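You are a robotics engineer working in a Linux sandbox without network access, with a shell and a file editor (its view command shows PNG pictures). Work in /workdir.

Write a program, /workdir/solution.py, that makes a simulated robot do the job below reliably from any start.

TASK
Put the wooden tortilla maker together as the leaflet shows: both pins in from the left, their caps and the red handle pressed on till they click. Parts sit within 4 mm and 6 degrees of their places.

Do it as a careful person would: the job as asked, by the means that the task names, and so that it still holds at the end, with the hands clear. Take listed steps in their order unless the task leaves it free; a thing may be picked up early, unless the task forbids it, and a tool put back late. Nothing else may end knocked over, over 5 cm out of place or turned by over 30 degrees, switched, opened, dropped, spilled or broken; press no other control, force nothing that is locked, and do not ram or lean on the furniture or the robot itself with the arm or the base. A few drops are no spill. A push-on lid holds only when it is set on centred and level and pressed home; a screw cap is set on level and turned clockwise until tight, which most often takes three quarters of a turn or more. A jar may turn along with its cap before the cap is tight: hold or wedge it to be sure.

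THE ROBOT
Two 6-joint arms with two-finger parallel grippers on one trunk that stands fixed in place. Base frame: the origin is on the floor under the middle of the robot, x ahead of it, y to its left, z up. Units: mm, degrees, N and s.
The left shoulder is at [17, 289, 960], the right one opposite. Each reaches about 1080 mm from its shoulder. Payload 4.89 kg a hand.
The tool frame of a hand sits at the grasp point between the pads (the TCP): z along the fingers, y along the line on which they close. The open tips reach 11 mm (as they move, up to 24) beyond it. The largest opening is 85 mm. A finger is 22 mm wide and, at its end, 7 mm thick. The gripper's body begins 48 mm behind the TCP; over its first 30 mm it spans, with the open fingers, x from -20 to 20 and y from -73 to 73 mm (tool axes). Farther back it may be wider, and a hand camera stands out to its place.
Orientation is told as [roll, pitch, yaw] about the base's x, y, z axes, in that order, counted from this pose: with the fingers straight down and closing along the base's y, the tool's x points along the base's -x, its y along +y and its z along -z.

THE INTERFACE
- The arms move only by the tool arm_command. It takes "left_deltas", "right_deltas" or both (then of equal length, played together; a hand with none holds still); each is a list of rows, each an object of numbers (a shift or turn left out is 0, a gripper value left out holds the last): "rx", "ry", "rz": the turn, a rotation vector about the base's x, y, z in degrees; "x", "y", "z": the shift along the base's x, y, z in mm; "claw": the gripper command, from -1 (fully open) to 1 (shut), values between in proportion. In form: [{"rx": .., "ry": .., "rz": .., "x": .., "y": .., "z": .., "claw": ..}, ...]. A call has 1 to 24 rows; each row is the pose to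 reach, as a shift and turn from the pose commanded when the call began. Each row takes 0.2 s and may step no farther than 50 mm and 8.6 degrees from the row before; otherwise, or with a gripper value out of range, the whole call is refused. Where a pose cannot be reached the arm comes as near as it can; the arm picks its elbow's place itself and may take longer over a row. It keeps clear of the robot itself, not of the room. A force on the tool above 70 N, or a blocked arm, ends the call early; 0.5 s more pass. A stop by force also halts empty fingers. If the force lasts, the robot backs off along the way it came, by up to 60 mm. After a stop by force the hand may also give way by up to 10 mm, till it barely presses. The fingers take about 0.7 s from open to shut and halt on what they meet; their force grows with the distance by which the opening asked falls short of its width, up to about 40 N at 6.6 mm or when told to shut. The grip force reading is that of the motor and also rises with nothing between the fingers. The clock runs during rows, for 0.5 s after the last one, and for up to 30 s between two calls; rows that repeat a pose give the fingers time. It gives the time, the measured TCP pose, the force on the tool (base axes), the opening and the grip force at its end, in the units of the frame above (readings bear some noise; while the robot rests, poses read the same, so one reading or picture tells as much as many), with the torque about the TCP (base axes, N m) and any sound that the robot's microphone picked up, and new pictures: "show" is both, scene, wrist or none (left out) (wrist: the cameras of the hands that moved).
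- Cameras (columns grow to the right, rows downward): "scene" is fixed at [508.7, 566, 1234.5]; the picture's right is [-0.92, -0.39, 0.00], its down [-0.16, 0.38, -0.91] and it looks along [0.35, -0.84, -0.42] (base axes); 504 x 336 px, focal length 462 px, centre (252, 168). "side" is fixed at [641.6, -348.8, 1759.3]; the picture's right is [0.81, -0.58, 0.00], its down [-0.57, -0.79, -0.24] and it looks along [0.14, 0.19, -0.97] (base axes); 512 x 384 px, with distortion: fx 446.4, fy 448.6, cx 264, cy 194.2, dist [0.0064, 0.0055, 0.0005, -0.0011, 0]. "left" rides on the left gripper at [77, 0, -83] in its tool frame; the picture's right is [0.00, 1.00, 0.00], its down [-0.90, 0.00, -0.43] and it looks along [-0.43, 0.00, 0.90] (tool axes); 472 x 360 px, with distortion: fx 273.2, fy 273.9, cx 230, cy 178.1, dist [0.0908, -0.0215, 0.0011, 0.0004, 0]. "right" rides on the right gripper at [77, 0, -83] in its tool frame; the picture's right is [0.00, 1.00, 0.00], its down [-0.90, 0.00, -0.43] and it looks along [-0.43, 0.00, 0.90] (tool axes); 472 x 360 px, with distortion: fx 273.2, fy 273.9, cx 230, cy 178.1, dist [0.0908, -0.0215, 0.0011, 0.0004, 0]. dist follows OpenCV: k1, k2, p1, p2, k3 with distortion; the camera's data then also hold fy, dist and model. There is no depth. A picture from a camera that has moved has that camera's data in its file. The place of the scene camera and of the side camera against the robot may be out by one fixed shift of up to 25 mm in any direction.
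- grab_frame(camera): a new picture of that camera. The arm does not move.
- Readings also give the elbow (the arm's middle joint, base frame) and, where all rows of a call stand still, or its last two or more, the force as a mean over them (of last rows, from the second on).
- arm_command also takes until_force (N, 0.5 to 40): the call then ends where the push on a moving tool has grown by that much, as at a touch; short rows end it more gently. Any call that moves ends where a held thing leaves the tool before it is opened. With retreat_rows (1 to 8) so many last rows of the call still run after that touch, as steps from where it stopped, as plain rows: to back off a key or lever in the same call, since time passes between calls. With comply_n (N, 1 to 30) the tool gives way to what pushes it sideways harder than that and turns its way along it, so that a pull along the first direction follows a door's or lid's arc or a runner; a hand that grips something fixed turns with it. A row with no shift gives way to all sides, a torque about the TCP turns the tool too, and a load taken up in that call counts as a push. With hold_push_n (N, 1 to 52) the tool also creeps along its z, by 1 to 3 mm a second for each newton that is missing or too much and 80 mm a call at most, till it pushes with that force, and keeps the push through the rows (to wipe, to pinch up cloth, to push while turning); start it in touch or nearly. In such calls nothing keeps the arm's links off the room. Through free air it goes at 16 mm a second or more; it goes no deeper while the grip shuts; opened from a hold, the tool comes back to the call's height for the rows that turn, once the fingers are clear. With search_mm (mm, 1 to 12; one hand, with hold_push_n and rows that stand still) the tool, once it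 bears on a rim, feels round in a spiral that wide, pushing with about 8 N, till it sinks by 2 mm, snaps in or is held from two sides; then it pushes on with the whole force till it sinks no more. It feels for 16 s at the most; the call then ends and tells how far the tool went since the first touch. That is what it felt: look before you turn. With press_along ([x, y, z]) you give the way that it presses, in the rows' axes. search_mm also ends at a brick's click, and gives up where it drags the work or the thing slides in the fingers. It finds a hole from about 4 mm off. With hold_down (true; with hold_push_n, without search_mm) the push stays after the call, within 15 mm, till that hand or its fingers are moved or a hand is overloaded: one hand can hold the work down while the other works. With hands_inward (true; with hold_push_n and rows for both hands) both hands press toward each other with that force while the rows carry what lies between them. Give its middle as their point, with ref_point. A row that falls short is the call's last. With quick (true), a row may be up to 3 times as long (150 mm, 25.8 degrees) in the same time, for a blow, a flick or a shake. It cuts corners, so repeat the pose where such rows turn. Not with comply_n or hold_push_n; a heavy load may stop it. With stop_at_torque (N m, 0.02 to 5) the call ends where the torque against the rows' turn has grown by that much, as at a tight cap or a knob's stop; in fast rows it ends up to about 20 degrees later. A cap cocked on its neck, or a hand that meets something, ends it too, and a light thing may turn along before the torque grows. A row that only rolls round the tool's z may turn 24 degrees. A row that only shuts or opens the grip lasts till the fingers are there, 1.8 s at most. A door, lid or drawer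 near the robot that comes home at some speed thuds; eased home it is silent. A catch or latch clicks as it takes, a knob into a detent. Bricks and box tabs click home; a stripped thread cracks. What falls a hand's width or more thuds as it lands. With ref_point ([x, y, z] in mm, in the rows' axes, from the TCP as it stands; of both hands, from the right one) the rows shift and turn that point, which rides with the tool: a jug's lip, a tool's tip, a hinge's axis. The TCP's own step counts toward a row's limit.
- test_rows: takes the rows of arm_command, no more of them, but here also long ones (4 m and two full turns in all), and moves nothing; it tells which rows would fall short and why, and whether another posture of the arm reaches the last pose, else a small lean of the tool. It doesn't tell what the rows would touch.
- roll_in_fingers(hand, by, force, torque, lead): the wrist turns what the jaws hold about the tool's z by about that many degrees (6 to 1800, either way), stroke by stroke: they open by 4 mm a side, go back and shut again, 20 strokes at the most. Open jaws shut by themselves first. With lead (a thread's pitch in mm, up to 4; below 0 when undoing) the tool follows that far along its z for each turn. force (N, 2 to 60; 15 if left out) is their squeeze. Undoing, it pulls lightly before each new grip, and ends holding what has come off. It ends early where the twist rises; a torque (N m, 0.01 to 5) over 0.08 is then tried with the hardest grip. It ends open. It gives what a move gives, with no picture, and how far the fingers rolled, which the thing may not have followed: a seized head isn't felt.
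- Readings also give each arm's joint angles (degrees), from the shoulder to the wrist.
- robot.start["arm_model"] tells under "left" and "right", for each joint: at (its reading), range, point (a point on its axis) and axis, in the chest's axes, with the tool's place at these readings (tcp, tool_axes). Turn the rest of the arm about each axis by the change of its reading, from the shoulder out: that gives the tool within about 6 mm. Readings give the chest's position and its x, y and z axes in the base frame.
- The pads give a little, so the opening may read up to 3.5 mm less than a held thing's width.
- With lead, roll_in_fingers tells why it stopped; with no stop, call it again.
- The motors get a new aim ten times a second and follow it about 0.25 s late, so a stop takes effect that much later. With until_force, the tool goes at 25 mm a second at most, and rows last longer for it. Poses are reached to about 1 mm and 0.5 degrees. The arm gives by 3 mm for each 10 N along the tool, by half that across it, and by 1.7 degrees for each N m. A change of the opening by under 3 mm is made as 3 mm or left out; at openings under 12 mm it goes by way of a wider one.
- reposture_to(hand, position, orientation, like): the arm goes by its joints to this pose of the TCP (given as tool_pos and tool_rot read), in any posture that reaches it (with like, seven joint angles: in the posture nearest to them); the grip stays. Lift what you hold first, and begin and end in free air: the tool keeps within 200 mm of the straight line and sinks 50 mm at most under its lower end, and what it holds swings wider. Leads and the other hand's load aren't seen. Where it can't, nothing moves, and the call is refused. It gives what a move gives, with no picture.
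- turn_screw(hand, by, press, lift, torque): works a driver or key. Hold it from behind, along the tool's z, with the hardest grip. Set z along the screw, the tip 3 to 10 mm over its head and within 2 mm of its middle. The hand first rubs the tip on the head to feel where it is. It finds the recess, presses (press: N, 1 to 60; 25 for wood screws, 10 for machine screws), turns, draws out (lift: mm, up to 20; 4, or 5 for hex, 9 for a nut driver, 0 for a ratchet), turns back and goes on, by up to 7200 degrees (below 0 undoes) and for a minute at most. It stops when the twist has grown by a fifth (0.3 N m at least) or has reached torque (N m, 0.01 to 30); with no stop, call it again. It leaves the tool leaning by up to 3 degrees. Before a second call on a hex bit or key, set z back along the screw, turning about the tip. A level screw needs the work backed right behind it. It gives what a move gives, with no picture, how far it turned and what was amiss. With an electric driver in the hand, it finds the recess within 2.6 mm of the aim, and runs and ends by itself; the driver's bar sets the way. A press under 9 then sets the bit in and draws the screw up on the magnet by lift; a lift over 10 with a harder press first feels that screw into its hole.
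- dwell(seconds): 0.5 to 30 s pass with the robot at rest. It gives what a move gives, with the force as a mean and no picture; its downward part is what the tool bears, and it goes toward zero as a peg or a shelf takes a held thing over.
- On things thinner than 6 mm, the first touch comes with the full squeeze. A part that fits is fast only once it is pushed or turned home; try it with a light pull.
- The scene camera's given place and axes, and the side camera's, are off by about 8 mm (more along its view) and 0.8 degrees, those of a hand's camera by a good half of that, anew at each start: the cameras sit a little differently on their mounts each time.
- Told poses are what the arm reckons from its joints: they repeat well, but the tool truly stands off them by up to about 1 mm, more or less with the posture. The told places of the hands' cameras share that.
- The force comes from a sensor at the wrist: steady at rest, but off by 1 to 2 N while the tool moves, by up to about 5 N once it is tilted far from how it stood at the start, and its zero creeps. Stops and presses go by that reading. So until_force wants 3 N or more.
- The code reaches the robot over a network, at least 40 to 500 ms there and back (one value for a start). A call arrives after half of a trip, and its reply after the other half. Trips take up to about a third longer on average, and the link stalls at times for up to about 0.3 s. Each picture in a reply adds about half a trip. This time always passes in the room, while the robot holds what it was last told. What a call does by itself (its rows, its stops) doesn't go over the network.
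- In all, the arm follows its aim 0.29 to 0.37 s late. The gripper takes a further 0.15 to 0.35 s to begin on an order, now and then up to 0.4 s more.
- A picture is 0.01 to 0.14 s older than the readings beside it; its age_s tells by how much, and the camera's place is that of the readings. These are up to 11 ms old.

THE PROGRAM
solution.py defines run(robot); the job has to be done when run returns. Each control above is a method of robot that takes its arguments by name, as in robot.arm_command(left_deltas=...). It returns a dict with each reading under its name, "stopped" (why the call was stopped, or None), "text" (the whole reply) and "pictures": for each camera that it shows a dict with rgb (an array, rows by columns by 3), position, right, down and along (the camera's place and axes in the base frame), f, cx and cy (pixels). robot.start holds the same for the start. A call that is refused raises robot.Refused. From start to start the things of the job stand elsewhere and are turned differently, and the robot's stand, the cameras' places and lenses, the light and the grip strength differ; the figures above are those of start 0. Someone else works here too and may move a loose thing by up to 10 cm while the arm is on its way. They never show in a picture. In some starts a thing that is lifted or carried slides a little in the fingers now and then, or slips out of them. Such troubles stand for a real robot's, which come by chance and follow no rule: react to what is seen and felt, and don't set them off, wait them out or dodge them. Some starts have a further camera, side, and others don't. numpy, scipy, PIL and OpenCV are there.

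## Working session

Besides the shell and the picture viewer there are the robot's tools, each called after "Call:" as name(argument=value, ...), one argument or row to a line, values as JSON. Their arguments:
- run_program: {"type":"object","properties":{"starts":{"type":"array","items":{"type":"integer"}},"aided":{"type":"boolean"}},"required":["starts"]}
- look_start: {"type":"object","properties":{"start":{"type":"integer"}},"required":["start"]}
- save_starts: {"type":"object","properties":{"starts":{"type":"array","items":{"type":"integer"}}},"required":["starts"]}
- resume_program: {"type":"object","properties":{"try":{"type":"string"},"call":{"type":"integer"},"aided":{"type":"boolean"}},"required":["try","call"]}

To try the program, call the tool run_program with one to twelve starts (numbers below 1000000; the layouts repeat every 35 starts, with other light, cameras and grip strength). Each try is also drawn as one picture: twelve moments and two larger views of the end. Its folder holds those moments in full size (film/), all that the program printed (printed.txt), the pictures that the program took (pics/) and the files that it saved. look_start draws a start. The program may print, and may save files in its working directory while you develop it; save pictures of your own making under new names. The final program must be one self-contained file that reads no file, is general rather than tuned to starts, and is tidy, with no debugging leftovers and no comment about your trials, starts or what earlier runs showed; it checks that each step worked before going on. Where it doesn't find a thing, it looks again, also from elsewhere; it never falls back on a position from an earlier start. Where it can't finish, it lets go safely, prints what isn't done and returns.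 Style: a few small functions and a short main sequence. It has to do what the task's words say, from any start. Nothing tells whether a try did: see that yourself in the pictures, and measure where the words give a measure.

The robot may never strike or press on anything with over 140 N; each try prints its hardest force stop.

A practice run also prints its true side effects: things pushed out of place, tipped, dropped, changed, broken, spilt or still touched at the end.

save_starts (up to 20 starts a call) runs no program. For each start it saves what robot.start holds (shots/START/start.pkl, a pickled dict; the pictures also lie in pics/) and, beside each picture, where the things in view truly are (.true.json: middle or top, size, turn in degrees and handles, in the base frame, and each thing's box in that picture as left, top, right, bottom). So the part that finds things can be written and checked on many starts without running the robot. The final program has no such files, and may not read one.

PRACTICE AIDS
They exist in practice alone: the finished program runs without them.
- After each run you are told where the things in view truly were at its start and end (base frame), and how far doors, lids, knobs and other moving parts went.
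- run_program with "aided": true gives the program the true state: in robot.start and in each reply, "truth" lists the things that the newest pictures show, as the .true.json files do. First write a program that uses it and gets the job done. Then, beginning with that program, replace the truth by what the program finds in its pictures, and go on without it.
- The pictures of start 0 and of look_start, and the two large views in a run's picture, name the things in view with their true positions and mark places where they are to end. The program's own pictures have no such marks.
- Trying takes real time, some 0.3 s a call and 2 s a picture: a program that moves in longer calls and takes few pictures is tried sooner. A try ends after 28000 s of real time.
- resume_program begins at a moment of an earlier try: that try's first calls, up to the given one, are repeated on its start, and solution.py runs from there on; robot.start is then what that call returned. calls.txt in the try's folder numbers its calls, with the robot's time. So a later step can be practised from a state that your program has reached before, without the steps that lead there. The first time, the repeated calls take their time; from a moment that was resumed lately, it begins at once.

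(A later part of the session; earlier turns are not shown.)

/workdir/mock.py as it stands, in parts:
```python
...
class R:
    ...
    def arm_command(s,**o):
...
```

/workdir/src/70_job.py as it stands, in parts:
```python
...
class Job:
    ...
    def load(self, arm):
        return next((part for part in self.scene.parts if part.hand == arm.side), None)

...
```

```bash
cd /workdir && cat src/50_find.py; grep -l "leant" runs/*/log.txt
```

```text
# ---------------------------------------------------------------- finding parts on the table

CELL = 2.5
FOUND, SURE = 0.14, 0.63
SEARCH_LIMIT = (1150, 240)
LEAFLET_WIDTH = 430.0
LYING = {
    "bottom board": pose(), "top board": pose(), "block": pose(), "lever": pose(z=12), "cap": pose(z=9), "handle": pose(z=14),
    "long pin": pose(z=8.8, pitch=1.6), "short pin": pose(z=8.8, pitch=3.7),
    "tipped lever": pose(z=12), "tipped block": pose(), "tipped cap": pose(z=8.5),
}
SEARCH = {
    "bottom board": ((0, 180), 20), "top board": ((0, 90, 180, 270), 24), "block": ((0,), 7), "lever": ((0, 180), 10),
    "cap": ((0, 45, 90, 135), 7), "handle": ((0, 180), 7), "long pin": ((0,), 14), "short pin": ((0,), 14),
}


def lying(kind, x, y, yaw):
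    return pose(x, y, TABLE, yaw=yaw) @ LYING[kind]


def silhouette(shape, to_cells, size):
    mask = np.zeros(size, np.uint8)
    for prism in shape.prisms:
        cv2.fillConvexPoly(mask, cv2.convexHull(np.int32(np.round(to_cells(prism.corners)[:, 1::-1] * 16))), 1, shift=4)
    return mask


def grown(mask, mm):
    return cv2.distanceTransform(np.uint8(mask == 0), cv2.DIST_L2, 5) <= mm / CELL


def mean_over(image, mask):
    return cv2.filter2D(np.float32(image), -1, np.float32(mask / mask.sum()), borderType=cv2.BORDER_REPLICATE)


class TopView:
    """Pictures laid onto the table's plane, as maps of what each cell looks like."""

    def __init__(self, views, low, high, bodies=()):
        self.low = np.array(low, float)
        xy = np.stack(np.meshgrid(*(np.arange(a, b, CELL) for a, b in zip(low, high)), indexing="ij"), -1)
        self.xy, self.size = xy, xy.shape[:2]
        points = np.insert(xy, 2, TABLE + 9, axis=2)
        layers = np.array([self.layer(view, points, bodies) for view in views])
        count = np.isfinite(layers[..., 0]).sum(0)
        ranked = np.sort(layers, axis=0)
        middle = [np.take_along_axis(ranked, np.maximum(k, 0)[None, ..., None], 0)[0] for k in ((count - 1) // 2, count // 2)]
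        self.seen = count > 0
        self.red_green, self.green_blue, self.light, self.darkness, self.detail = np.moveaxis(np.nan_to_num(np.mean(middle, axis=0)), -1, 0)

    @staticmethod
    def layer(view, points, bodies):
        uv, shown = view.project(points), view.shows_well(points.reshape(-1, 3), bodies).reshape(points.shape[:2])
        log = np.log(view.rgb + 10)
        grey = log.mean(2)
        around = cv2.morphologyEx(cv2.GaussianBlur(grey, (0, 0), 1.5), cv2.MORPH_CLOSE, np.ones((41, 41), np.uint8))
        detail = abs(cv2.GaussianBlur(grey, (0, 0), 0.8) - cv2.GaussianBlur(grey, (0, 0), 2.5))
        maps = log[..., 0] - log[..., 1], log[..., 1] - log[..., 2], grey, around - grey, cv2.GaussianBlur(detail, (0, 0), 1.2)
        layer = np.dstack([view.sample(uv, cv2.GaussianBlur(m, (0, 0), 0.8)) for m in maps])
        plain = shown & (abs(layer[..., 0] + layer[..., 1]) < 0.4)
        if plain.any():
            layer -= np.median(layer[plain], axis=0)
        return np.where(shown[..., None], layer, np.nan)

    def cells(self, points):
        return (points[..., :2] - self.low) / CELL

    def covered(self, bodies):
        mask = np.zeros(self.size, bool)
        for b in bodies:
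            mask |= silhouette(b.shape, lambda p: self.cells(apply(b.world(), p)), self.size) > 0
        return mask

    def likeness(self, kind):
        def ramp(value, start, end):
            return np.clip((value - start) / (end - start), 0, 1)
        warm, red = self.red_green + self.green_blue, self.red_green - self.green_blue
        if kind == "handle":
            return ramp(red, 0.2, 0.6)
        if kind == "block":
            return ramp(self.red_green, 0.05, 0.2) * ramp(red, -0.02, 0.08)
        if kind == "cap":
            return ramp(self.darkness, 0.15, 0.6) * ramp(self.red_green, 0.25, 0.1)
        if kind in PIN_LENGTH:
            return ramp(self.detail, 0.004, 0.04) * ramp(warm, 0.35, 0.2)
        return ramp(warm, 0.12, 0.4) * ramp(red, 0.4, 0.2)

    def guesses(self, kind, taken, count):
        """The poses at which a part's outline best matches the map, away from the bodies already taken."""
        shape, free = SHAPES[kind], ~grown(self.covered(taken), 6) & self.seen & (self.xy < SEARCH_LIMIT).all(2)
        likeness = self.likeness(kind)
        half = int((shape.radius + 16) / CELL)
        yaws, scores = np.arange(0, 180, 45 if kind == "cap" else 4), []
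        for yaw in yaws:
            inside = silhouette(shape, lambda p: apply(pose(yaw=yaw), p - shape.middle) / CELL + half, (2 * half + 1,) * 2)
            around = grown(inside, 14) & ~grown(inside, 4)
            scores.append(mean_over(likeness * free, inside) - mean_over(likeness * np.where(free, 1, 0.5), around))
        score, yaw = np.max(scores, axis=0) * free, yaws[np.argmax(scores, axis=0)]
        peaks = np.argwhere((score == ndimage.maximum_filter(score, max(7, half // 2))) & (score > 0.2))
        peaks = sorted(map(tuple, peaks), key=lambda cell: -score[cell])[:count]
        return [(score[cell], self.xy[cell], yaw[cell]) for cell in peaks]

    def table_edge(self, before):
        """Where the table begins: the strongest line across the map that lies before the given x."""
        lines = self.likeness("long pin").mean(1) * (self.xy[:, 0, 0] < before)
        rise = np.gradient(ndimage.gaussian_filter1d(np.median(self.light, axis=1), 1.5))
        return self.xy[np.argmax(lines * (0.02 + abs(rise)) * self.seen.mean(1) ** 4), 0, 0]

    def leaflet(self, beyond, boards):
        """The leaflet's stand, from the bright line of its lower edge."""
        rise = np.clip(np.gradient(ndimage.gaussian_filter(self.light, 1), axis=0), -0.05, 0.05)
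        rise = np.float32(rise * self.likeness("long pin") * ~grown(self.covered(boards), 15))
        best = -np.inf, None
        for yaw in range(-20, 21):
            end = np.round(apply(pose(yaw=yaw), [0, LEAFLET_WIDTH / 2 / CELL, 0])[1::-1]).astype(int)
            line = cv2.line(np.zeros((201, 201), np.float32), 100 - end, 100 + end, 1)
            score = cv2.filter2D(rise, -1, line, borderType=cv2.BORDER_CONSTANT) * (self.xy[..., 0] > beyond)
            if score.max() > best[0]:
                best = score.max(), pose(*self.xy.reshape(-1, 2)[score.argmax()], TABLE, yaw=yaw)
        half = LEAFLET_WIDTH / 2 + 30
        return Body("leaflet", best[1], shape=Shape([Prism(1, -half, half, [(-10, 0), (130, 290), (300, 290), (300, 0)])], spacing=15))

    def clutter(self, known):
        """Large things on the table that are no part of the kit."""
        busy = np.max([self.likeness(kind) for kind in ("lever", "block", "long pin")], axis=0) > 0.6
        busy = ndimage.binary_fill_holes(busy & ~grown(self.covered(known), 20))
        labels, count = ndimage.label(grown(~grown(~busy, 13), 10))
        blobs = [np.float32(self.xy[labels == i + 1]) for i in range(count)]
        outlines = [cv2.approxPolyDP(cv2.convexHull(b), 3, True)[:, 0] for b in blobs if len(b) * CELL ** 2 > 11000]
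        return [Body("clutter", pose(z=TABLE), shape=Shape([Prism(2, 0, 65, outline)], spacing=10)) for outline in outlines]


def settle(views, body, others, span):
    """Fits a part that lies on the table by its edges; returns how well it matches."""
    turn = min(25.0, np.degrees(span / body.shape.radius))
    errors = [view.error.copy() for view in views]
    for share in () if body.kind in PIN_LENGTH else (1, 0.5):
        align(views, body, FLAT * [span, span, 0, 0, 0, turn] * share, others)
    fit(views, {body: FLAT * [3, 3, 0, 0, 0, turn]}, others)
    quality = match(views, body, others)
    for view, error in zip(views, errors):
        view.error = error
    body.T = lying(body.kind, *body.T[:2, 3], heading(body.T))
    return quality


def settle_around(views, body, others, span):
    """The same, begun anew from all sides for as long as the match is poor and that makes it better."""
    best, T = settle(views, body, others, span), body.T
    for x, y in [(-14, 0), (14, 0), (0, -14), (0, 14)] * 2:
        if best < SURE:
            body.T = T @ pose(x, y)
            quality = settle(views, body, others, 10)
            if quality > best + 0.05:
                best, T = quality, body.T
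    body.T = T
    return best


def settle_any_way(views, body, others, turns=(0,)):
    """The same, both upright and tipped over; keeps the way in which outline and holes match best."""
    (x, y), yaw, found = body.T[:2, 3], heading(body.T), []
    for kind, turn in [(body.name, turn) for turn in turns] + [("tipped " + body.name, 0)] * (body.name in UPRIGHT):
        body.becomes(kind, lying(kind, x, y, yaw + turn))
        quality = settle(views, body, others, 4)
        found.append((quality + match(views, body, others, rims_only=True) / 2 + 0.04 * (kind == body.name), quality, kind, body.T))
    log("  ways", *[f"{k}:{a:.2f}/{b:.2f}" for a, b, k, T in found])  #DBG
    _, quality, kind, T = max(found, key=lambda entry: entry[0])
    body.becomes(kind, T)
    return quality


def settle_pin(views, body, others, span):
    """The same for a pin that is too far away to show its outline."""
    for reach, turns in ((span, (0, 180)), (4, (0,))):
        quality = trace_pin(views, body, others, reach, turns) ** 2
        body.T = lying(body.kind, *body.T[:2, 3], heading(body.T))
    return quality


def find(body, views, top, others):
    """Sets a part's pose to its best supported place on the table; returns how well that is supported."""
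    found, (turns, span), is_pin = [(0.0, 0.0, body.T)], SEARCH[body.kind], body.kind in PIN_LENGTH

    def rank(likeness, quality):
        vlog("   ", body.kind, round(likeness, 2), round(quality, 2), body.T[:2, 3].round(), round(heading(body.T)))  #DBG
        found.append((likeness * quality, likeness, body.T))
        found.sort(key=lambda entry: -entry[0])

    for likeness, (x, y), yaw in top.guesses(body.kind, [b for b in others if body not in (b, b.on) and not b.hand], 4):
        for turn in turns if 0.8 * likeness > found[0][0] else ():
            body.T = lying(body.kind, *apply(pose(x, y, yaw=yaw + turn), -body.shape.middle)[:2], yaw + turn)
            rank(likeness, (settle_pin if is_pin else settle)(views, body, others, span))
    for _, likeness, body.T in found[:4]:
        if not is_pin and found[0][0] < SURE * likeness:
            rank(likeness, settle_around(views, body, others, 5))
    body.T = found[0][2]
    return found[0][0]


class Scene:
    """The parts of the kit and what else stands on the table."""

    AREA = (540, -720), (1220, 300)

    def __init__(self):
        self.parts = [Body(kind, None) for kind in ("bottom board", "top board", "lever", "handle", "block", "cap", "cap", "long pin", "short pin")]
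        self.base = self.parts[0]
        self.fixtures, self.edge = [], None

    @property
    def bodies(self):
        return [part for part in self.parts if part.T is not None] + self.fixtures

    def group(self, part):
        return [part] + [other for other in self.parts if other.on is part]

    def map_room(self, views):
        """Calibrates the cameras on the fingers and the boards, and finds the table's edge and what is in the way."""
        fit(views, {}, reaches=(22, 16, 12, 8, 5, 3, 2), calibrate=True)
        top, boards = TopView(views, *self.AREA), []
        for board in self.parts[:2]:
            if find(board, views, top, boards) < FOUND:
                return False
            boards.append(board)
        fit(views, {board: FLAT * 5 for board in boards}, boards, (4, 3, 2, 2), calibrate=True)
        self.edge = top.table_edge(self.base.T[0, 3] - 110)
        self.fixtures = [Body("floor", pose(self.edge, 0, TABLE), shape=Shape([box(-400, 6, -1000, 600, -60, -50)], spacing=50)),
                         top.leaflet(self.base.T[0, 3] + 60, boards)]
        self.fixtures += top.clutter(boards + self.fixtures)
        return True

    def find_on_table(self, part, views, top):
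        """Sets the pose of a part, or takes it away if the part is missed. What was left half mounted stays so unless it shows elsewhere."""
        was, part.on = (part.T, part.on), None
        part.becomes(part.name, part.T)
        merit = find(part, views, top, self.bodies)
        log("found", part.kind, round(merit, 2), truth_error(part))  #DBG
        if merit < (0.4 if was[1] else FOUND):
            part.T, part.on = was if was[1] or part is self.base else (None, None)
        elif part.name in UPRIGHT:
            settle_any_way(views, part, self.bodies)
        return merit >= FOUND

    def find_all(self, views):
        """Looks for the bottom board and for every part that is not yet home; tells whether all are found."""
        wanted = sorted((part for part in self.parts if not part.home), key=lambda part: bool(part.on))
        for part in wanted[1:]:
            part.T = part.T if part.on else None
        for thin in (False, True):
            top = TopView(views, *self.AREA, self.bodies if thin else ())
            for part in wanted:
                if (part.kind in PIN_LENGTH) == thin and not self.find_on_table(part, views, top) and part is self.base:
                    return False
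        return all(part.T is not None for part in wanted)

    def gap(self, shape, T, ignore=()):
        """How far a shape at a pose stays from what stands on the table."""
        standing = [b for b in self.bodies if not b.hand and b not in ignore]
        return min([gap_between(shape, T, b.shape, b.world()) for b in standing], default=FAR)

    def has_room(self, part, T, margin):
        return apply(T, part.shape.corners)[:, 0].min() > self.edge + 2 * margin and self.gap(part.shape, T, self.group(part)) > margin
runs/030_start71/log.txt
```

View /workdir/runs/030_start71/film.png

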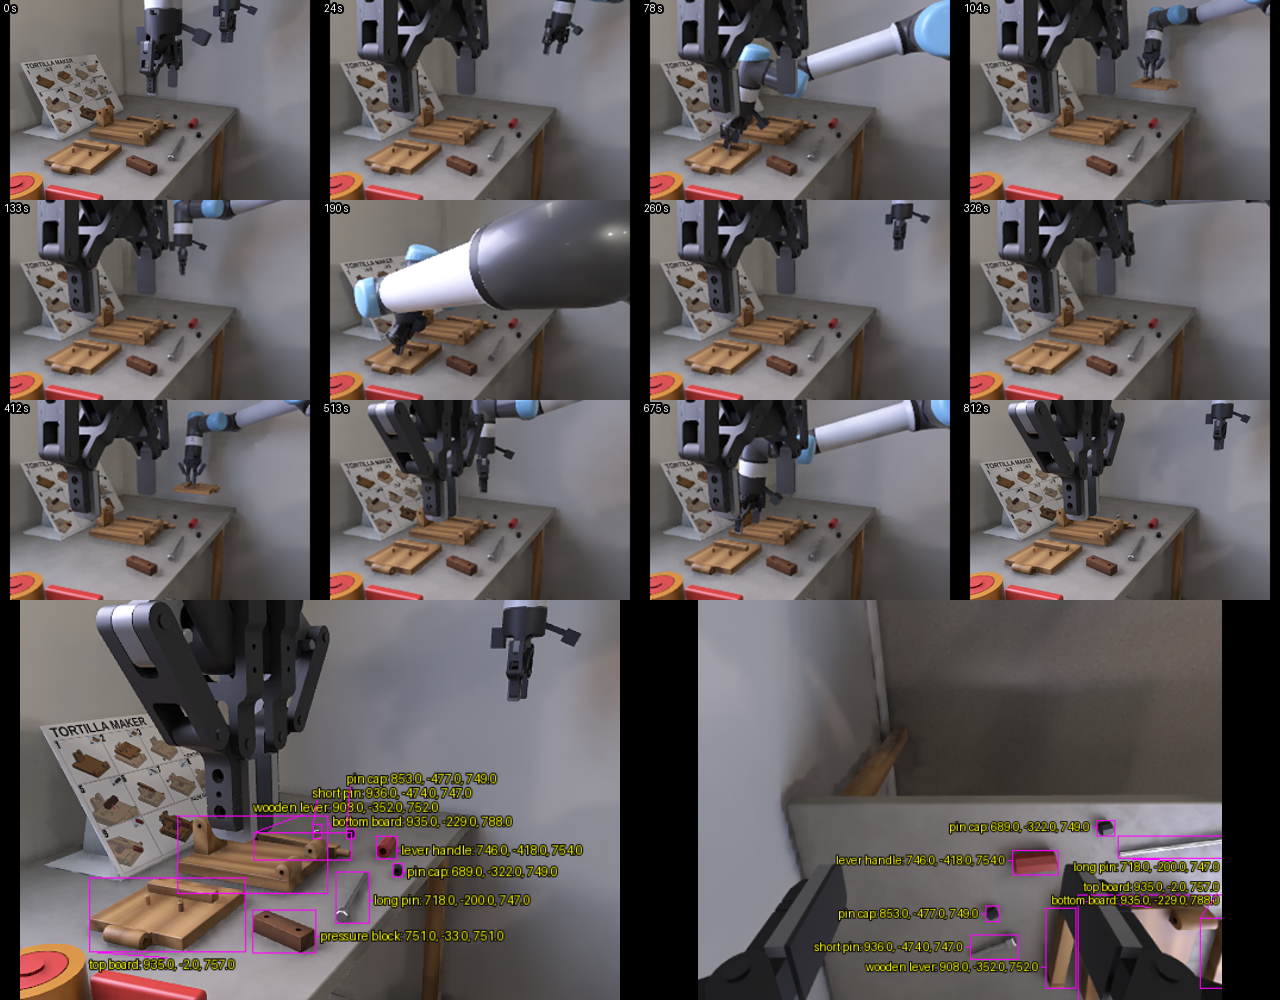

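```bash
cd /workdir && grep -v "stops so far: [0-9]*'\]$" runs/030_start71/log.txt | cut -c1-170 | head -70; cat mont.py | head -20
```

```text
[0] CHECKPOINT 0 None
[40] found bottom board 0.59 (array([ 935., -230.]), 4)
[40] found top board 0.45 (array([927.,  81.]), -83)
[40] found lever 0.64 (array([1008., -355.]), -2)
[40]   ways lever:1.00/0.75 tipped lever:0.83/0.69
[40] found handle 0.71 (array([ 746., -418.]), 97)
[40] found block 0.83 (array([751., -33.]), 78)
[40]   ways block:1.37/0.89 tipped block:0.67/0.43
[40] found cap 0.62 (array([ 689., -322.]), 109)
[40]   ways cap:0.92/0.66 tipped cap:0.46/0.46
[40] found cap 0.6 (array([ 853., -478.]), 117)
[40]   ways cap:0.79/0.63 tipped cap:0.49/0.49
[40] found long pin 0.58 (array([ 702., -123.]), -78)
[40] found short pin 0.51 (array([ 921., -447.]), -59)
[40] CHECKPOINT 1 18
[40] plan top board right (125.0 -6.8 46.8 | 15.7 -15.7 89.0) 38 [0. 0. 0.] [0. 0. 0.]
[72] hover top board 0.77 (-0.6 -0.6 0.0 | 0.0 0.0 0.0)
[80] gripped 18.1 [-0.62 -0.06  0.39] 32.0 (-0.1 -0.3 0.1 | -0.1 0.1 0.1)
[86]   ! right ['the right forearm leant on something, up to 52 N', 'stops so far: 1', 'stopped in row 24 (right hand): the arm was blocked (forearm on something outside)
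[86] TROUBLE the right arm was stopped on its way 26
[86] CHECKPOINT t26 26
[87] vantage left 22.5 40 0 0
[94] vantage left 7.5 40 0 90
[98] seek (0.4 -0.1 0.0 | 0.0 0.0 -0.0)
[113]   ! right ['stops so far: 1', 'stopped in row 12 (right hand): UF']
[113] lead (0.3 -0.2 5.5 | 0.1 0.2 -0.2) [-0.7 -0.1 -2.2] 18.1
[153] found bottom board 0.58 (array([ 935., -229.]), 4)
[153] found top board 0.31 (array([ 948., -109.]), 96)
[153] found lever 0.55 (array([1008., -355.]), -2)
[153]   ways lever:0.87/0.73 tipped lever:0.84/0.70
[153] found handle 0.78 (array([ 746., -418.]), 97)
[153] found block 0.81 (array([751., -33.]), 78)
[153]   ways block:1.34/0.87 tipped block:0.53/0.46
[153] found cap 0.63 (array([ 689., -322.]), 107)
[153]   ways cap:0.88/0.67 tipped cap:0.49/0.49
[153] found cap 0.57 (array([ 852., -477.]), 117)
[153]   ways cap:0.87/0.62 tipped cap:0.50/0.50
[153] found long pin 0.61 (array([ 703., -122.]), -79)
[153] found short pin 0.48 (array([ 921., -447.]), -58)
[153] plan top board left (125.0 6.8 46.8 | -15.7 15.7 89.0) 38 [0. 0. 0.] [0. 0. 0.]
[182] hover top board 0.4 (-1.2 -1.1 0.0 | 0.0 0.0 0.2)
[190] gripped 0.0 [-0.66  0.21  0.32] 23.4 (0.3 -0.4 0.1 | -0.1 -0.1 -0.1)
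[190] TROUBLE the fingers missed the top board 61
[190] CHECKPOINT t61 61
[241] found bottom board 0.52 (array([ 935., -229.]), 4)
[241] found top board 0.33 (array([927.,  81.]), -84)
[241] found lever 0.61 (array([1008., -355.]), -2)
[241]   ways lever:1.00/0.73 tipped lever:0.82/0.68
[241] found handle 0.73 (array([ 746., -418.]), 97)
[241] found block 0.85 (array([751., -33.]), 78)
[241]   ways block:1.37/0.90 tipped block:0.55/0.41
[241] found cap 0.61 (array([ 853., -477.]), 119)
[241]   ways cap:0.83/0.64 tipped cap:0.46/0.46
[241] found cap 0.56 (array([ 689., -323.]), 107)
[241]   ways cap:0.78/0.61 tipped cap:0.49/0.49
[241] found long pin 0.62 (array([ 702., -123.]), -78)
[241] found short pin 0.48 (array([ 920., -446.]), -58)
[241] plan top board right (125.0 -6.8 46.8 | 15.7 -15.7 89.0) 38 [0. 0. 0.] [0. 0. 0.]
[267] hover top board 0.77 (-0.1 -0.7 0.0 | 0.0 0.0 0.1)
[274] gripped 18.1 [-0.98 -0.39 -0.1 ] 31.3 (-0.4 0.4 -0.1 | -0.1 0.2 0.0)
[280]   ! right ['the right forearm leant on something, up to 64 N', 'stops so far: 2', 'stopped in row 24 (right hand): the arm was blocked (forearm on something outside
[280] TROUBLE the right arm was stopped on its way 92
[280] CHECKPOINT t92 92
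[282] vantage left 0.0 40 0 0
[288] vantage left -7.5 40 0 50
[293] seek (0.4 -0.1 0.0 | 0.0 0.0 0.0)
[309]   ! right ['stops so far: 2', 'stopped in row 12 (right hand): UF']
[309] lead (-0.3 -0.8 2.3 | 0.3 0.3 0.1) [-0.7 -0.1 -1.5] 18.1
[349] found bottom board 0.59 (array([ 935., -230.]), 4)
[349] found top board 0.45 (array([926.,  80.]), -84)
import sys
from PIL import Image
out,cols,sc=sys.argv[1],int(sys.argv[2]),float(sys.argv[3]);fs=sys.argv[4:]
ims=[Image.open(f).convert('RGB') for f in fs]
ims=[i.resize((int(i.width*sc),int(i.height*sc)),Image.BICUBIC) for i in ims]
w=max(i.width for i in ims);h=max(i.height for i in ims)
W=Image.new('RGB',(cols*w,-(-len(ims)//cols)*h))
for k,i in enumerate(ims):W.paste(i,((k%cols)*w,(k//cols)*h))
W.save(out)
```

```bash
cd /workdir && cp solution.py tmp/solution_keep.py && cat > solution.py <<'EOF'
import numpy as np
from PIL import Image
def run(robot):
    r = robot.arm_command(left_deltas=[{"x":0.0}], show="both")
    print(r["text"][:1500])
    for cam in ("scene","side","left","right"):
        try:
            p = robot.grab_frame(camera=cam)["pictures"][cam]
            print(cam, p["position"], p["along"])
            Image.fromarray(p["rgb"]).save(f"x_{cam}.png")
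        except Exception as e:
            print(cam, e)
EOF
python3 - <<'EOF'
import pickle, numpy as np
np.set_printoptions(precision=2, suppress=True)
v, parts, truth = pickle.load(open('/workdir/runs/030_start71/s003_seek.pkl','rb'))
print(v[0][3])
v, parts, truth = pickle.load(open('/workdir/runs/030_start71/s011_seek.pkl','rb'))
print(v[0][3])
EOF
```

```text
{'left': array([[  -0.57,    0.67,    0.48,  877.5 ],
       [   0.51,    0.74,   -0.43, -177.4 ],
       [  -0.64,   -0.  ,   -0.76,  931.7 ],
       [   0.  ,    0.  ,    0.  ,    1.  ]]), 'right': array([[   0.02,   -1.  ,   -0.02,  832.5 ],
       [  -0.94,   -0.03,    0.33, -578.  ],
       [  -0.33,    0.01,   -0.94,  926.5 ],
       [   0.  ,    0.  ,    0.  ,    1.  ]])}
{'left': array([[  -0.57,    0.67,    0.47,  877.5 ],
       [   0.51,    0.74,   -0.43, -177.8 ],
       [  -0.64,   -0.  ,   -0.77,  931.5 ],
       [   0.  ,    0.  ,    0.  ,    1.  ]]), 'right': array([[   0.08,   -1.  ,   -0.02,  831.4 ],
       [  -0.98,   -0.08,    0.19, -603.2 ],
       [  -0.19,    0.  ,   -0.98,  897.9 ],
       [   0.  ,    0.  ,    0.  ,    1.  ]])}
```

Call:
resume_program(
  try="030_start71",
  call=26,
  aided=true,
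)

```text
start 71: the program ran to its end; ended at 89 s after 5 calls; force stops 0; side effects: tortilla lid is still touched; picture: runs/031_start71/film.png
truly, at the start (base frame, mm): bottom board middle [935.0, -229.0, 788.0], turned -86.0 degrees; top board middle [936.0, -1.0, 757.0], turned -173.0 degrees; pressure block middle [751.0, -33.0, 751.0], turned -12.0 degrees; wooden lever middle [908.0, -352.0, 752.0], turned -92.0 degrees; long pin middle [718.0, -200.0, 747.0], turned 103.0 degrees; short pin middle [936.0, -474.0, 747.0], turned 122.0 degrees; pin cap middle [689.0, -322.0, 749.0], turned -175.0 degrees; pin cap middle [853.0, -477.0, 749.0], turned -163.0 degrees; lever handle middle [746.0, -418.0, 754.0], turned -174.0 degrees; red tape gun middle [866.0, 214.0, 769.0], turned 10.0 degrees
truly, at the end (base frame, mm): bottom board middle [935.0, -229.0, 788.0], turned -86.0 degrees; top board middle [790.0, -573.0, 894.0], turned -89.0 degrees; pressure block middle [751.0, -33.0, 751.0], turned -12.0 degrees; wooden lever middle [908.0, -352.0, 752.0], turned -92.0 degrees; long pin middle [718.0, -200.0, 747.0], turned 103.0 degrees; short pin middle [936.0, -474.0, 747.0], turned 122.0 degrees; pin cap middle [689.0, -322.0, 749.0], turned -175.0 degrees; pin cap middle [853.0, -477.0, 749.0], turned -163.0 degrees; lever handle middle [746.0, -418.0, 754.0], turned -174.0 degrees; brown carton right bottom flap middle [746.0, 405.0, 744.0], turned to -0.0 degrees (shut 90.0, open 0.0); brown carton back bottom flap middle [742.0, 442.0, 751.0], turned to 0.0 degrees (shut 90.0, open 0.0); brown carton right wall middle [832.0, 404.0, 744.0], turned to 2.0 degrees (shut 90.0, open 0.0); brown carton back wall middle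 [832.0, 442.0, 751.0], turned to 178.0 degrees (shut 90.0, open 0.0)
truly, parts that move: brown carton right bottom flap turns from 90 (shut) to 0 (open) degrees: -0 at the start, -0 to -0 on the way, -0 at the end; brown carton back bottom flap turns from 90 (shut) to 0 (open) degrees: 0 at the start, 0 to 0 on the way, 0 at the end; brown carton right wall turns from 90 (shut) to 0 (open) degrees: 2 at the start, 2 to 2 on the way, 2 at the end; brown carton back wall turns from 90 (shut) to 0 (open) degrees: 178 at the start, 178 to 178 on the way, 178 at the end
time_s: 86.6
left_tool_pos: [540.0, 330.3, 1049.9]
left_tool_rot: [-0.2, 0.0, 0.1]
left_force: [-0.2, 0.1, -0.1]
left_mean force: [-0.09, 0.08, -0.07]
left_ft_torque: [0.01, -0.06, 0.01]
left_gripper_width: 85.3
left_grip_force: 0.0
left_joint angles: [-5.4, -1.5, 0.0, 105.2, 103.7, 89.8, -5.3]
left_elbow: [49.9, 412.0, 1384.8]
right_tool_pos: [832.0, -578.0, 926.1]
right_tool_rot: [0.4, -19.5, 91.5]
right_force: [-1.2, 0.9, -4.2]
right_mean force: [-1.12, 0.87, -4.44]
right_ft_torque: [-0.12, -0.25, -0.09]
right_gripper_width: 18.1
right_grip_force: 31.8
right_joint angles: [-26.6, 48.2, 0.0, 52.4, 90.7, 73.1, -119.7]
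right_elbow: [346.2, -555.9, 1243.0]
left joints allow a turn about the tool's z of: [170.0, -180.0]
the right forearm leant on something, up to 17 N
chest position: [-0.0, 0.4, 959.9]
chest axes: [[1.0, 0.0, 0.0002], [0.0, 1.0, -0.0004], [-0.0002, 0.0004, 1.0]]
stops so far: 1
scene [ 405.5  530.5 1104.3] [ 0.4525 -0.8573 -0.2456]
side [ 678.8 -347.1 1757.3] [ 0.1188  0.104  -0.9875]
left [ 463.   329.7 1133.6] [ 0.4312 -0.0043 -0.9023]
right [ 834.9 -678.4  978.8] [-0.0237  0.7049 -0.7089]
```

```bash
cd /workdir && cp tmp/solution_keep.py solution.py && cat tmp/sva.py; cat mock.py; cat tmp/cov.py
```

```text
# all saved surveys again: winner vs best rival elsewhere
exec(open('/workdir/dev.py').read())
import os
C=[]
def vlog(*a): C.append((a[1],a[2]*a[3],a[4]))
def scene_of(f):
    vs,ps,tr=pickle.load(open(f,'rb'));V,_,_=load_snap(f);sc=Scene()
    for p,(k,T,h,on) in zip(sc.parts,ps): p.becomes(k,T);p.on=sc.base if on else None;p.home=on==2
    for k,T,pr in pickle.load(open(sorted(glob.glob(os.path.dirname(f)+'/cp_[1-9].pkl'))[0],'rb'))[2]:
        prisms=[Prism.__new__(Prism) for _ in pr]
        for p,v in zip(prisms,pr): vars(p).update(v)
        sc.fixtures.append(Body(k,T,shape=Shape(prisms,spacing=15)))
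    sc.edge=sc.fixtures[0].T[0,3]
    return sc,V
if __name__=='__main__':
  for f in sorted(glob.glob(f'runs/{sys.argv[2]}_start*/s*_survey.pkl'))[int(sys.argv[1])::2]:
    sc,V=scene_of(f);old=[p.T for p in sc.parts];C.clear();t0=time.time();sc.find_all(V);out=[]
    for p,T in zip(sc.parts,old):
        if p.home: continue
        if p.T is None: out.append(p.name+' MISSING');continue
        same=[q for q in sc.parts if q.name==p.name and q.T is not None and not q.on]
        if T is not None and not p.on and min(norm(q.T[:2,3]-T[:2,3]) for q in same)>5: out.append(f'{p.name} CHANGED {T[:2,3].round()}->{p.T[:2,3].round()}')
        best=max([m for k,m,xy in C if k==p.name and norm(xy-p.T[:2,3])<8],default=0)
        riv=max([(m,tuple(xy)) for k,m,xy in C if k==p.name and all(norm(xy-q.T[:2,3])>1.9*p.shape.radius+10 for q in same)],default=(0,0))
        if riv[0]>0.55*best or best<0.3: out.append(f'{p.name} {best:.2f} vs {riv[0]:.2f}{np.array(riv[1])}')
    if out: print(f[5:-11],f'{time.time()-t0:.0f}s','; '.join(out),flush=True)
# kinematic dry run of the whole program on the true layouts: mock.py [-v] layouts...
exec(open('/workdir/dev.py').read())
exec(open('/workdir/src/90_main.py').read())
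import traceback
V='-v' in sys.argv; L=[]
STATE={'calls':0}
def log(*a):
    if V: print(*a)
    if a[0] in('TROUBLE','drag'): L.append(' '.join(map(str,a[:2])))
    if a[0]=='plan': L.append(a[1][:2]+a[2][0].upper())
def snap(*a):pass
def checkpoint(*a):pass
def note(*a):pass
class R:
    Refused=KeyError
    def __init__(s,n):
        s.start=pickle.load(open(f'shots/{n}/start.pkl','rb'));s.r={k:v for k,v in s.start.items() if k!='pictures'};s.t=0
    def arm_command(s,**o):
        job=STATE['job'];s.r['stopped']=None;s.r['heard']='snap' if 'left_deltas' in o and 'right_deltas' in o and 'show' not in o else None
        for a in job.arms:
            rows=o.get(a.side+'_deltas')
            if not rows: continue
            s.t+=len(rows)*.2+.9;prev=np.zeros(6);T0=a.T
            for w in rows:
                v=np.array([w.get(k,0) for k in('x','y','z','rx','ry','rz')])
                assert norm(v[:3]-prev[:3])<50 and norm(turn_between(twist(prev),twist(v)))<8.6,'step';prev=v
                T=pose(*(T0[:3,3]+v[:3]))@twist(np.r_[0,0,0,v[3:]])@shifted(T0,-T0[:3,3])
                if a.slack(T)<-12 or a.slack(T)==-1: L.append(f'REACH{a.slack(T):.0f}:'+'/'.join(f.name for f in traceback.extract_stack()[-6:-3]))
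            if o.get('until_force')==3: T=shifted(T0,v[:3]*6/14);s.r['stopped']='uf'
            if o.get('until_force')==10 and rows[-1] is w and len(rows)<=24:
                f=sys._getframe(4).f_locals;d=(job.right.T@f['backing']-T@f['finger'])[:3,3]@f['way']-2*f['seat'][1,3]-HEAD
                if d<0: T=shifted(T,d*f['way']);s.r['stopped']='uf'
            s.r[a.side+'_tool_pos']=list(T[:3,3]);s.r[a.side+'_tool_rot']=list(Rotation.from_matrix((T@DOWN)[:3,:3]).as_euler('xyz',degrees=True))
            if 'claw' in w:
                f=sys._getframe(3);s.r[a.side+'_gripper_width']=f.f_locals['grip'].width if w['claw']==1 and f.f_code.co_name=='close_on' else (1-w['claw'])*42.5
        return dict(s.r)
Job.look=lambda s,*a:[None]
def survey_(s): s.overview()
Job.survey=survey_
_v=Job.vantage
def vant(s,arm,*a,**k):
    T=_v(s,arm,*a,**k)
    if T is None: L.append('NOVIEW')
    return T
Job.vantage=vant
settle=settle_any_way=settle_around=locate=match=lambda *a,**k:1
locate_base=lambda *a:None
seek_base=lambda *a:0
def things(n):
    out={}
    for f in glob.glob(f'shots/{n}/pics/*.true.json'):
        for t in json.load(open(f))['things']: out[t['name'],tuple(t['centre'])]=t
    return list(out.values())
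def setup(n):
    job=STATE['job']=Job(R(n));S=job.scene;th=things(n);B=true_bodies(th)
    for p in S.parts:
        b=next(b for b in B if b.kind==p.kind);B.remove(b);p.T=lying(p.kind,*b.T[:2,3],heading(b.T))
    S.edge=600 if min(p.T[0,3] for p in S.parts)<680 else 650
    S.edge=next((t['centre'][0]-216 for t in th if 'tape' in t['name']),S.edge)
    for t in th:
        if 'tape' in t['name']: a,b,_=np.array(t['size'])/2+5;S.fixtures.append(Body('clutter',pose(*t['centre'][:2],740,yaw=t['yaw']),shape=Shape([box(-a,a,-b,b,0,65)],spacing=10)))
        if 'leaflet' in t['name']: S.fixtures.append(Body('leaflet',pose(*t['centre'][:2],740,yaw=t['yaw']+90)@pose(-100),shape=Shape([Prism(1,-245,245,[(-10,0),(130,290),(300,290),(300,0)])],spacing=15)))
    kinds=[b.kind for b in S.fixtures];P=np.concatenate([apply(p.T,p.shape.corners) for p in S.parts])
    if 'clutter' not in kinds: S.fixtures.append(Body('clutter',pose(z=740),shape=Shape([box(S.edge+50,1100,max(100,P[:,1].max()+30),300,0,65)],spacing=10)))
    if 'leaflet' not in kinds: S.fixtures.append(Body('leaflet',pose(P[P[:,1]>-420,0].max()+30,-170,740),shape=Shape([Prism(1,-245,245,[(-10,0),(130,290),(300,290),(300,0)])],spacing=15)))
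    if '-t' in sys.argv:
        for p in S.parts:
            if p.name in UPRIGHT: k='tipped '+p.name;p.becomes(k,lying(k,*p.T[:2,3],heading(p.T)))
    return job
if __name__=='__main__':
  for n in [int(a) for a in sys.argv[1:] if a[0]!='-']:
    job=setup(n);L.clear();t0=time.time()
    import signal
    def boom(*a): raise TimeoutError('/'.join(f.name for f in traceback.extract_stack()[3:8]))
    signal.signal(signal.SIGALRM,boom);signal.alarm(40)
    try: STATE['restore']=lambda r:job;run(job.robot)
    except TimeoutError as e: L.append(f'TIMEOUT {e}')
    signal.alarm(0)
    print(n,len(job.scene.fixtures),f'{time.time()-t0:.0f}s {job.robot.t:.0f}',*[k for k,_ in itertools.groupby(L)],flush=True)
# how often has the planner no way after a part was moved?
import sys;a=sys.argv[1:];sys.argv=sys.argv[:1]
exec(open('/workdir/mock.py').read())
rng=np.random.default_rng(int(a[0]));cnt=collections.Counter();bad=[]
for n in range(int(a[0]),35,2):
    job=setup(n);S=job.scene;base,top,lever,handle,block,c1,c2,lp,sp=S.parts
    if abs(heading(base.T))>90: continue
    def stops(p):
        if p in(top,lever): return [SEATS[p.kind]@T for T in WAYS_DOWN[p.kind]],job.arms
        if p is block: s=SEATS['top board']@SEATS['block'];return [shifted(s,22*UP),s],job.arms
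        if p in(lp,sp): s=SEATS[p.kind];l=PIN_LENGTH[p.kind];return [s@pose(-l-20),s@pose(42-l)],[job.left]
        if p is handle: s=SEATS['lever']@SEATS['handle'];return [s@pose(-33),s],[job.right]
        s=far_side_of(SEATS['long pin'])@pose(-9);return [s@pose(-18),s],[job.right]
    for p in (top,lp,c1,block,lever,sp,handle):
        T0=p.T;st,arms=stops(p)
        if p in(lp,lever):
            try: bring_within_reach(job,lp if p is lp else sp)
            except Trouble as e: print(n,e)
        way=[base.T@T for T in st];way=[shifted(way[0],40*UP)]+way;k=0
        for _ in range(60):
            r,w=rng.uniform(30,100),rng.uniform(0,6.28);m=p.shape.middle
            T=shifted(T0@pose(*m,yaw=rng.uniform(-20,20))@pose(*-m),(r*np.cos(w),r*np.sin(w),0));T=lying(p.kind,*T[:2,3],heading(T))
            if not S.has_room(p,T,8): continue
            p.T=T;k+=1;cnt[p.kind]+=1
            if not plan_transfer(S,holds(p,arms),p,T,way):
                try: ok=plan_stopover(S,holds(p,job.arms,NO_LIFT),arms,p,way)[0]
                except Trouble: ok=None
                if not ok and 'plan_tug' in globals(): ok=plan_tug(S,job.arms,p);cnt['tug']+=bool(ok)
                if not ok: cnt['no '+p.kind]+=1;bad.append((n,p.kind,*apply(T,m)[:2].round().astype(int).tolist(),round(heading(T)),round(S.gap(p.shape,T,[p]))))
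            if k==6: break
        p.T=st[-1] if p in(top,block,lever) else pose(z=-200);p.on=base
print(dict(cnt));print(bad)
```

```bash
cd /workdir && python3 mont.py tmp/a.png 2 1.3 runs/031_start71/x_*.png
```

```text
(no output)
```

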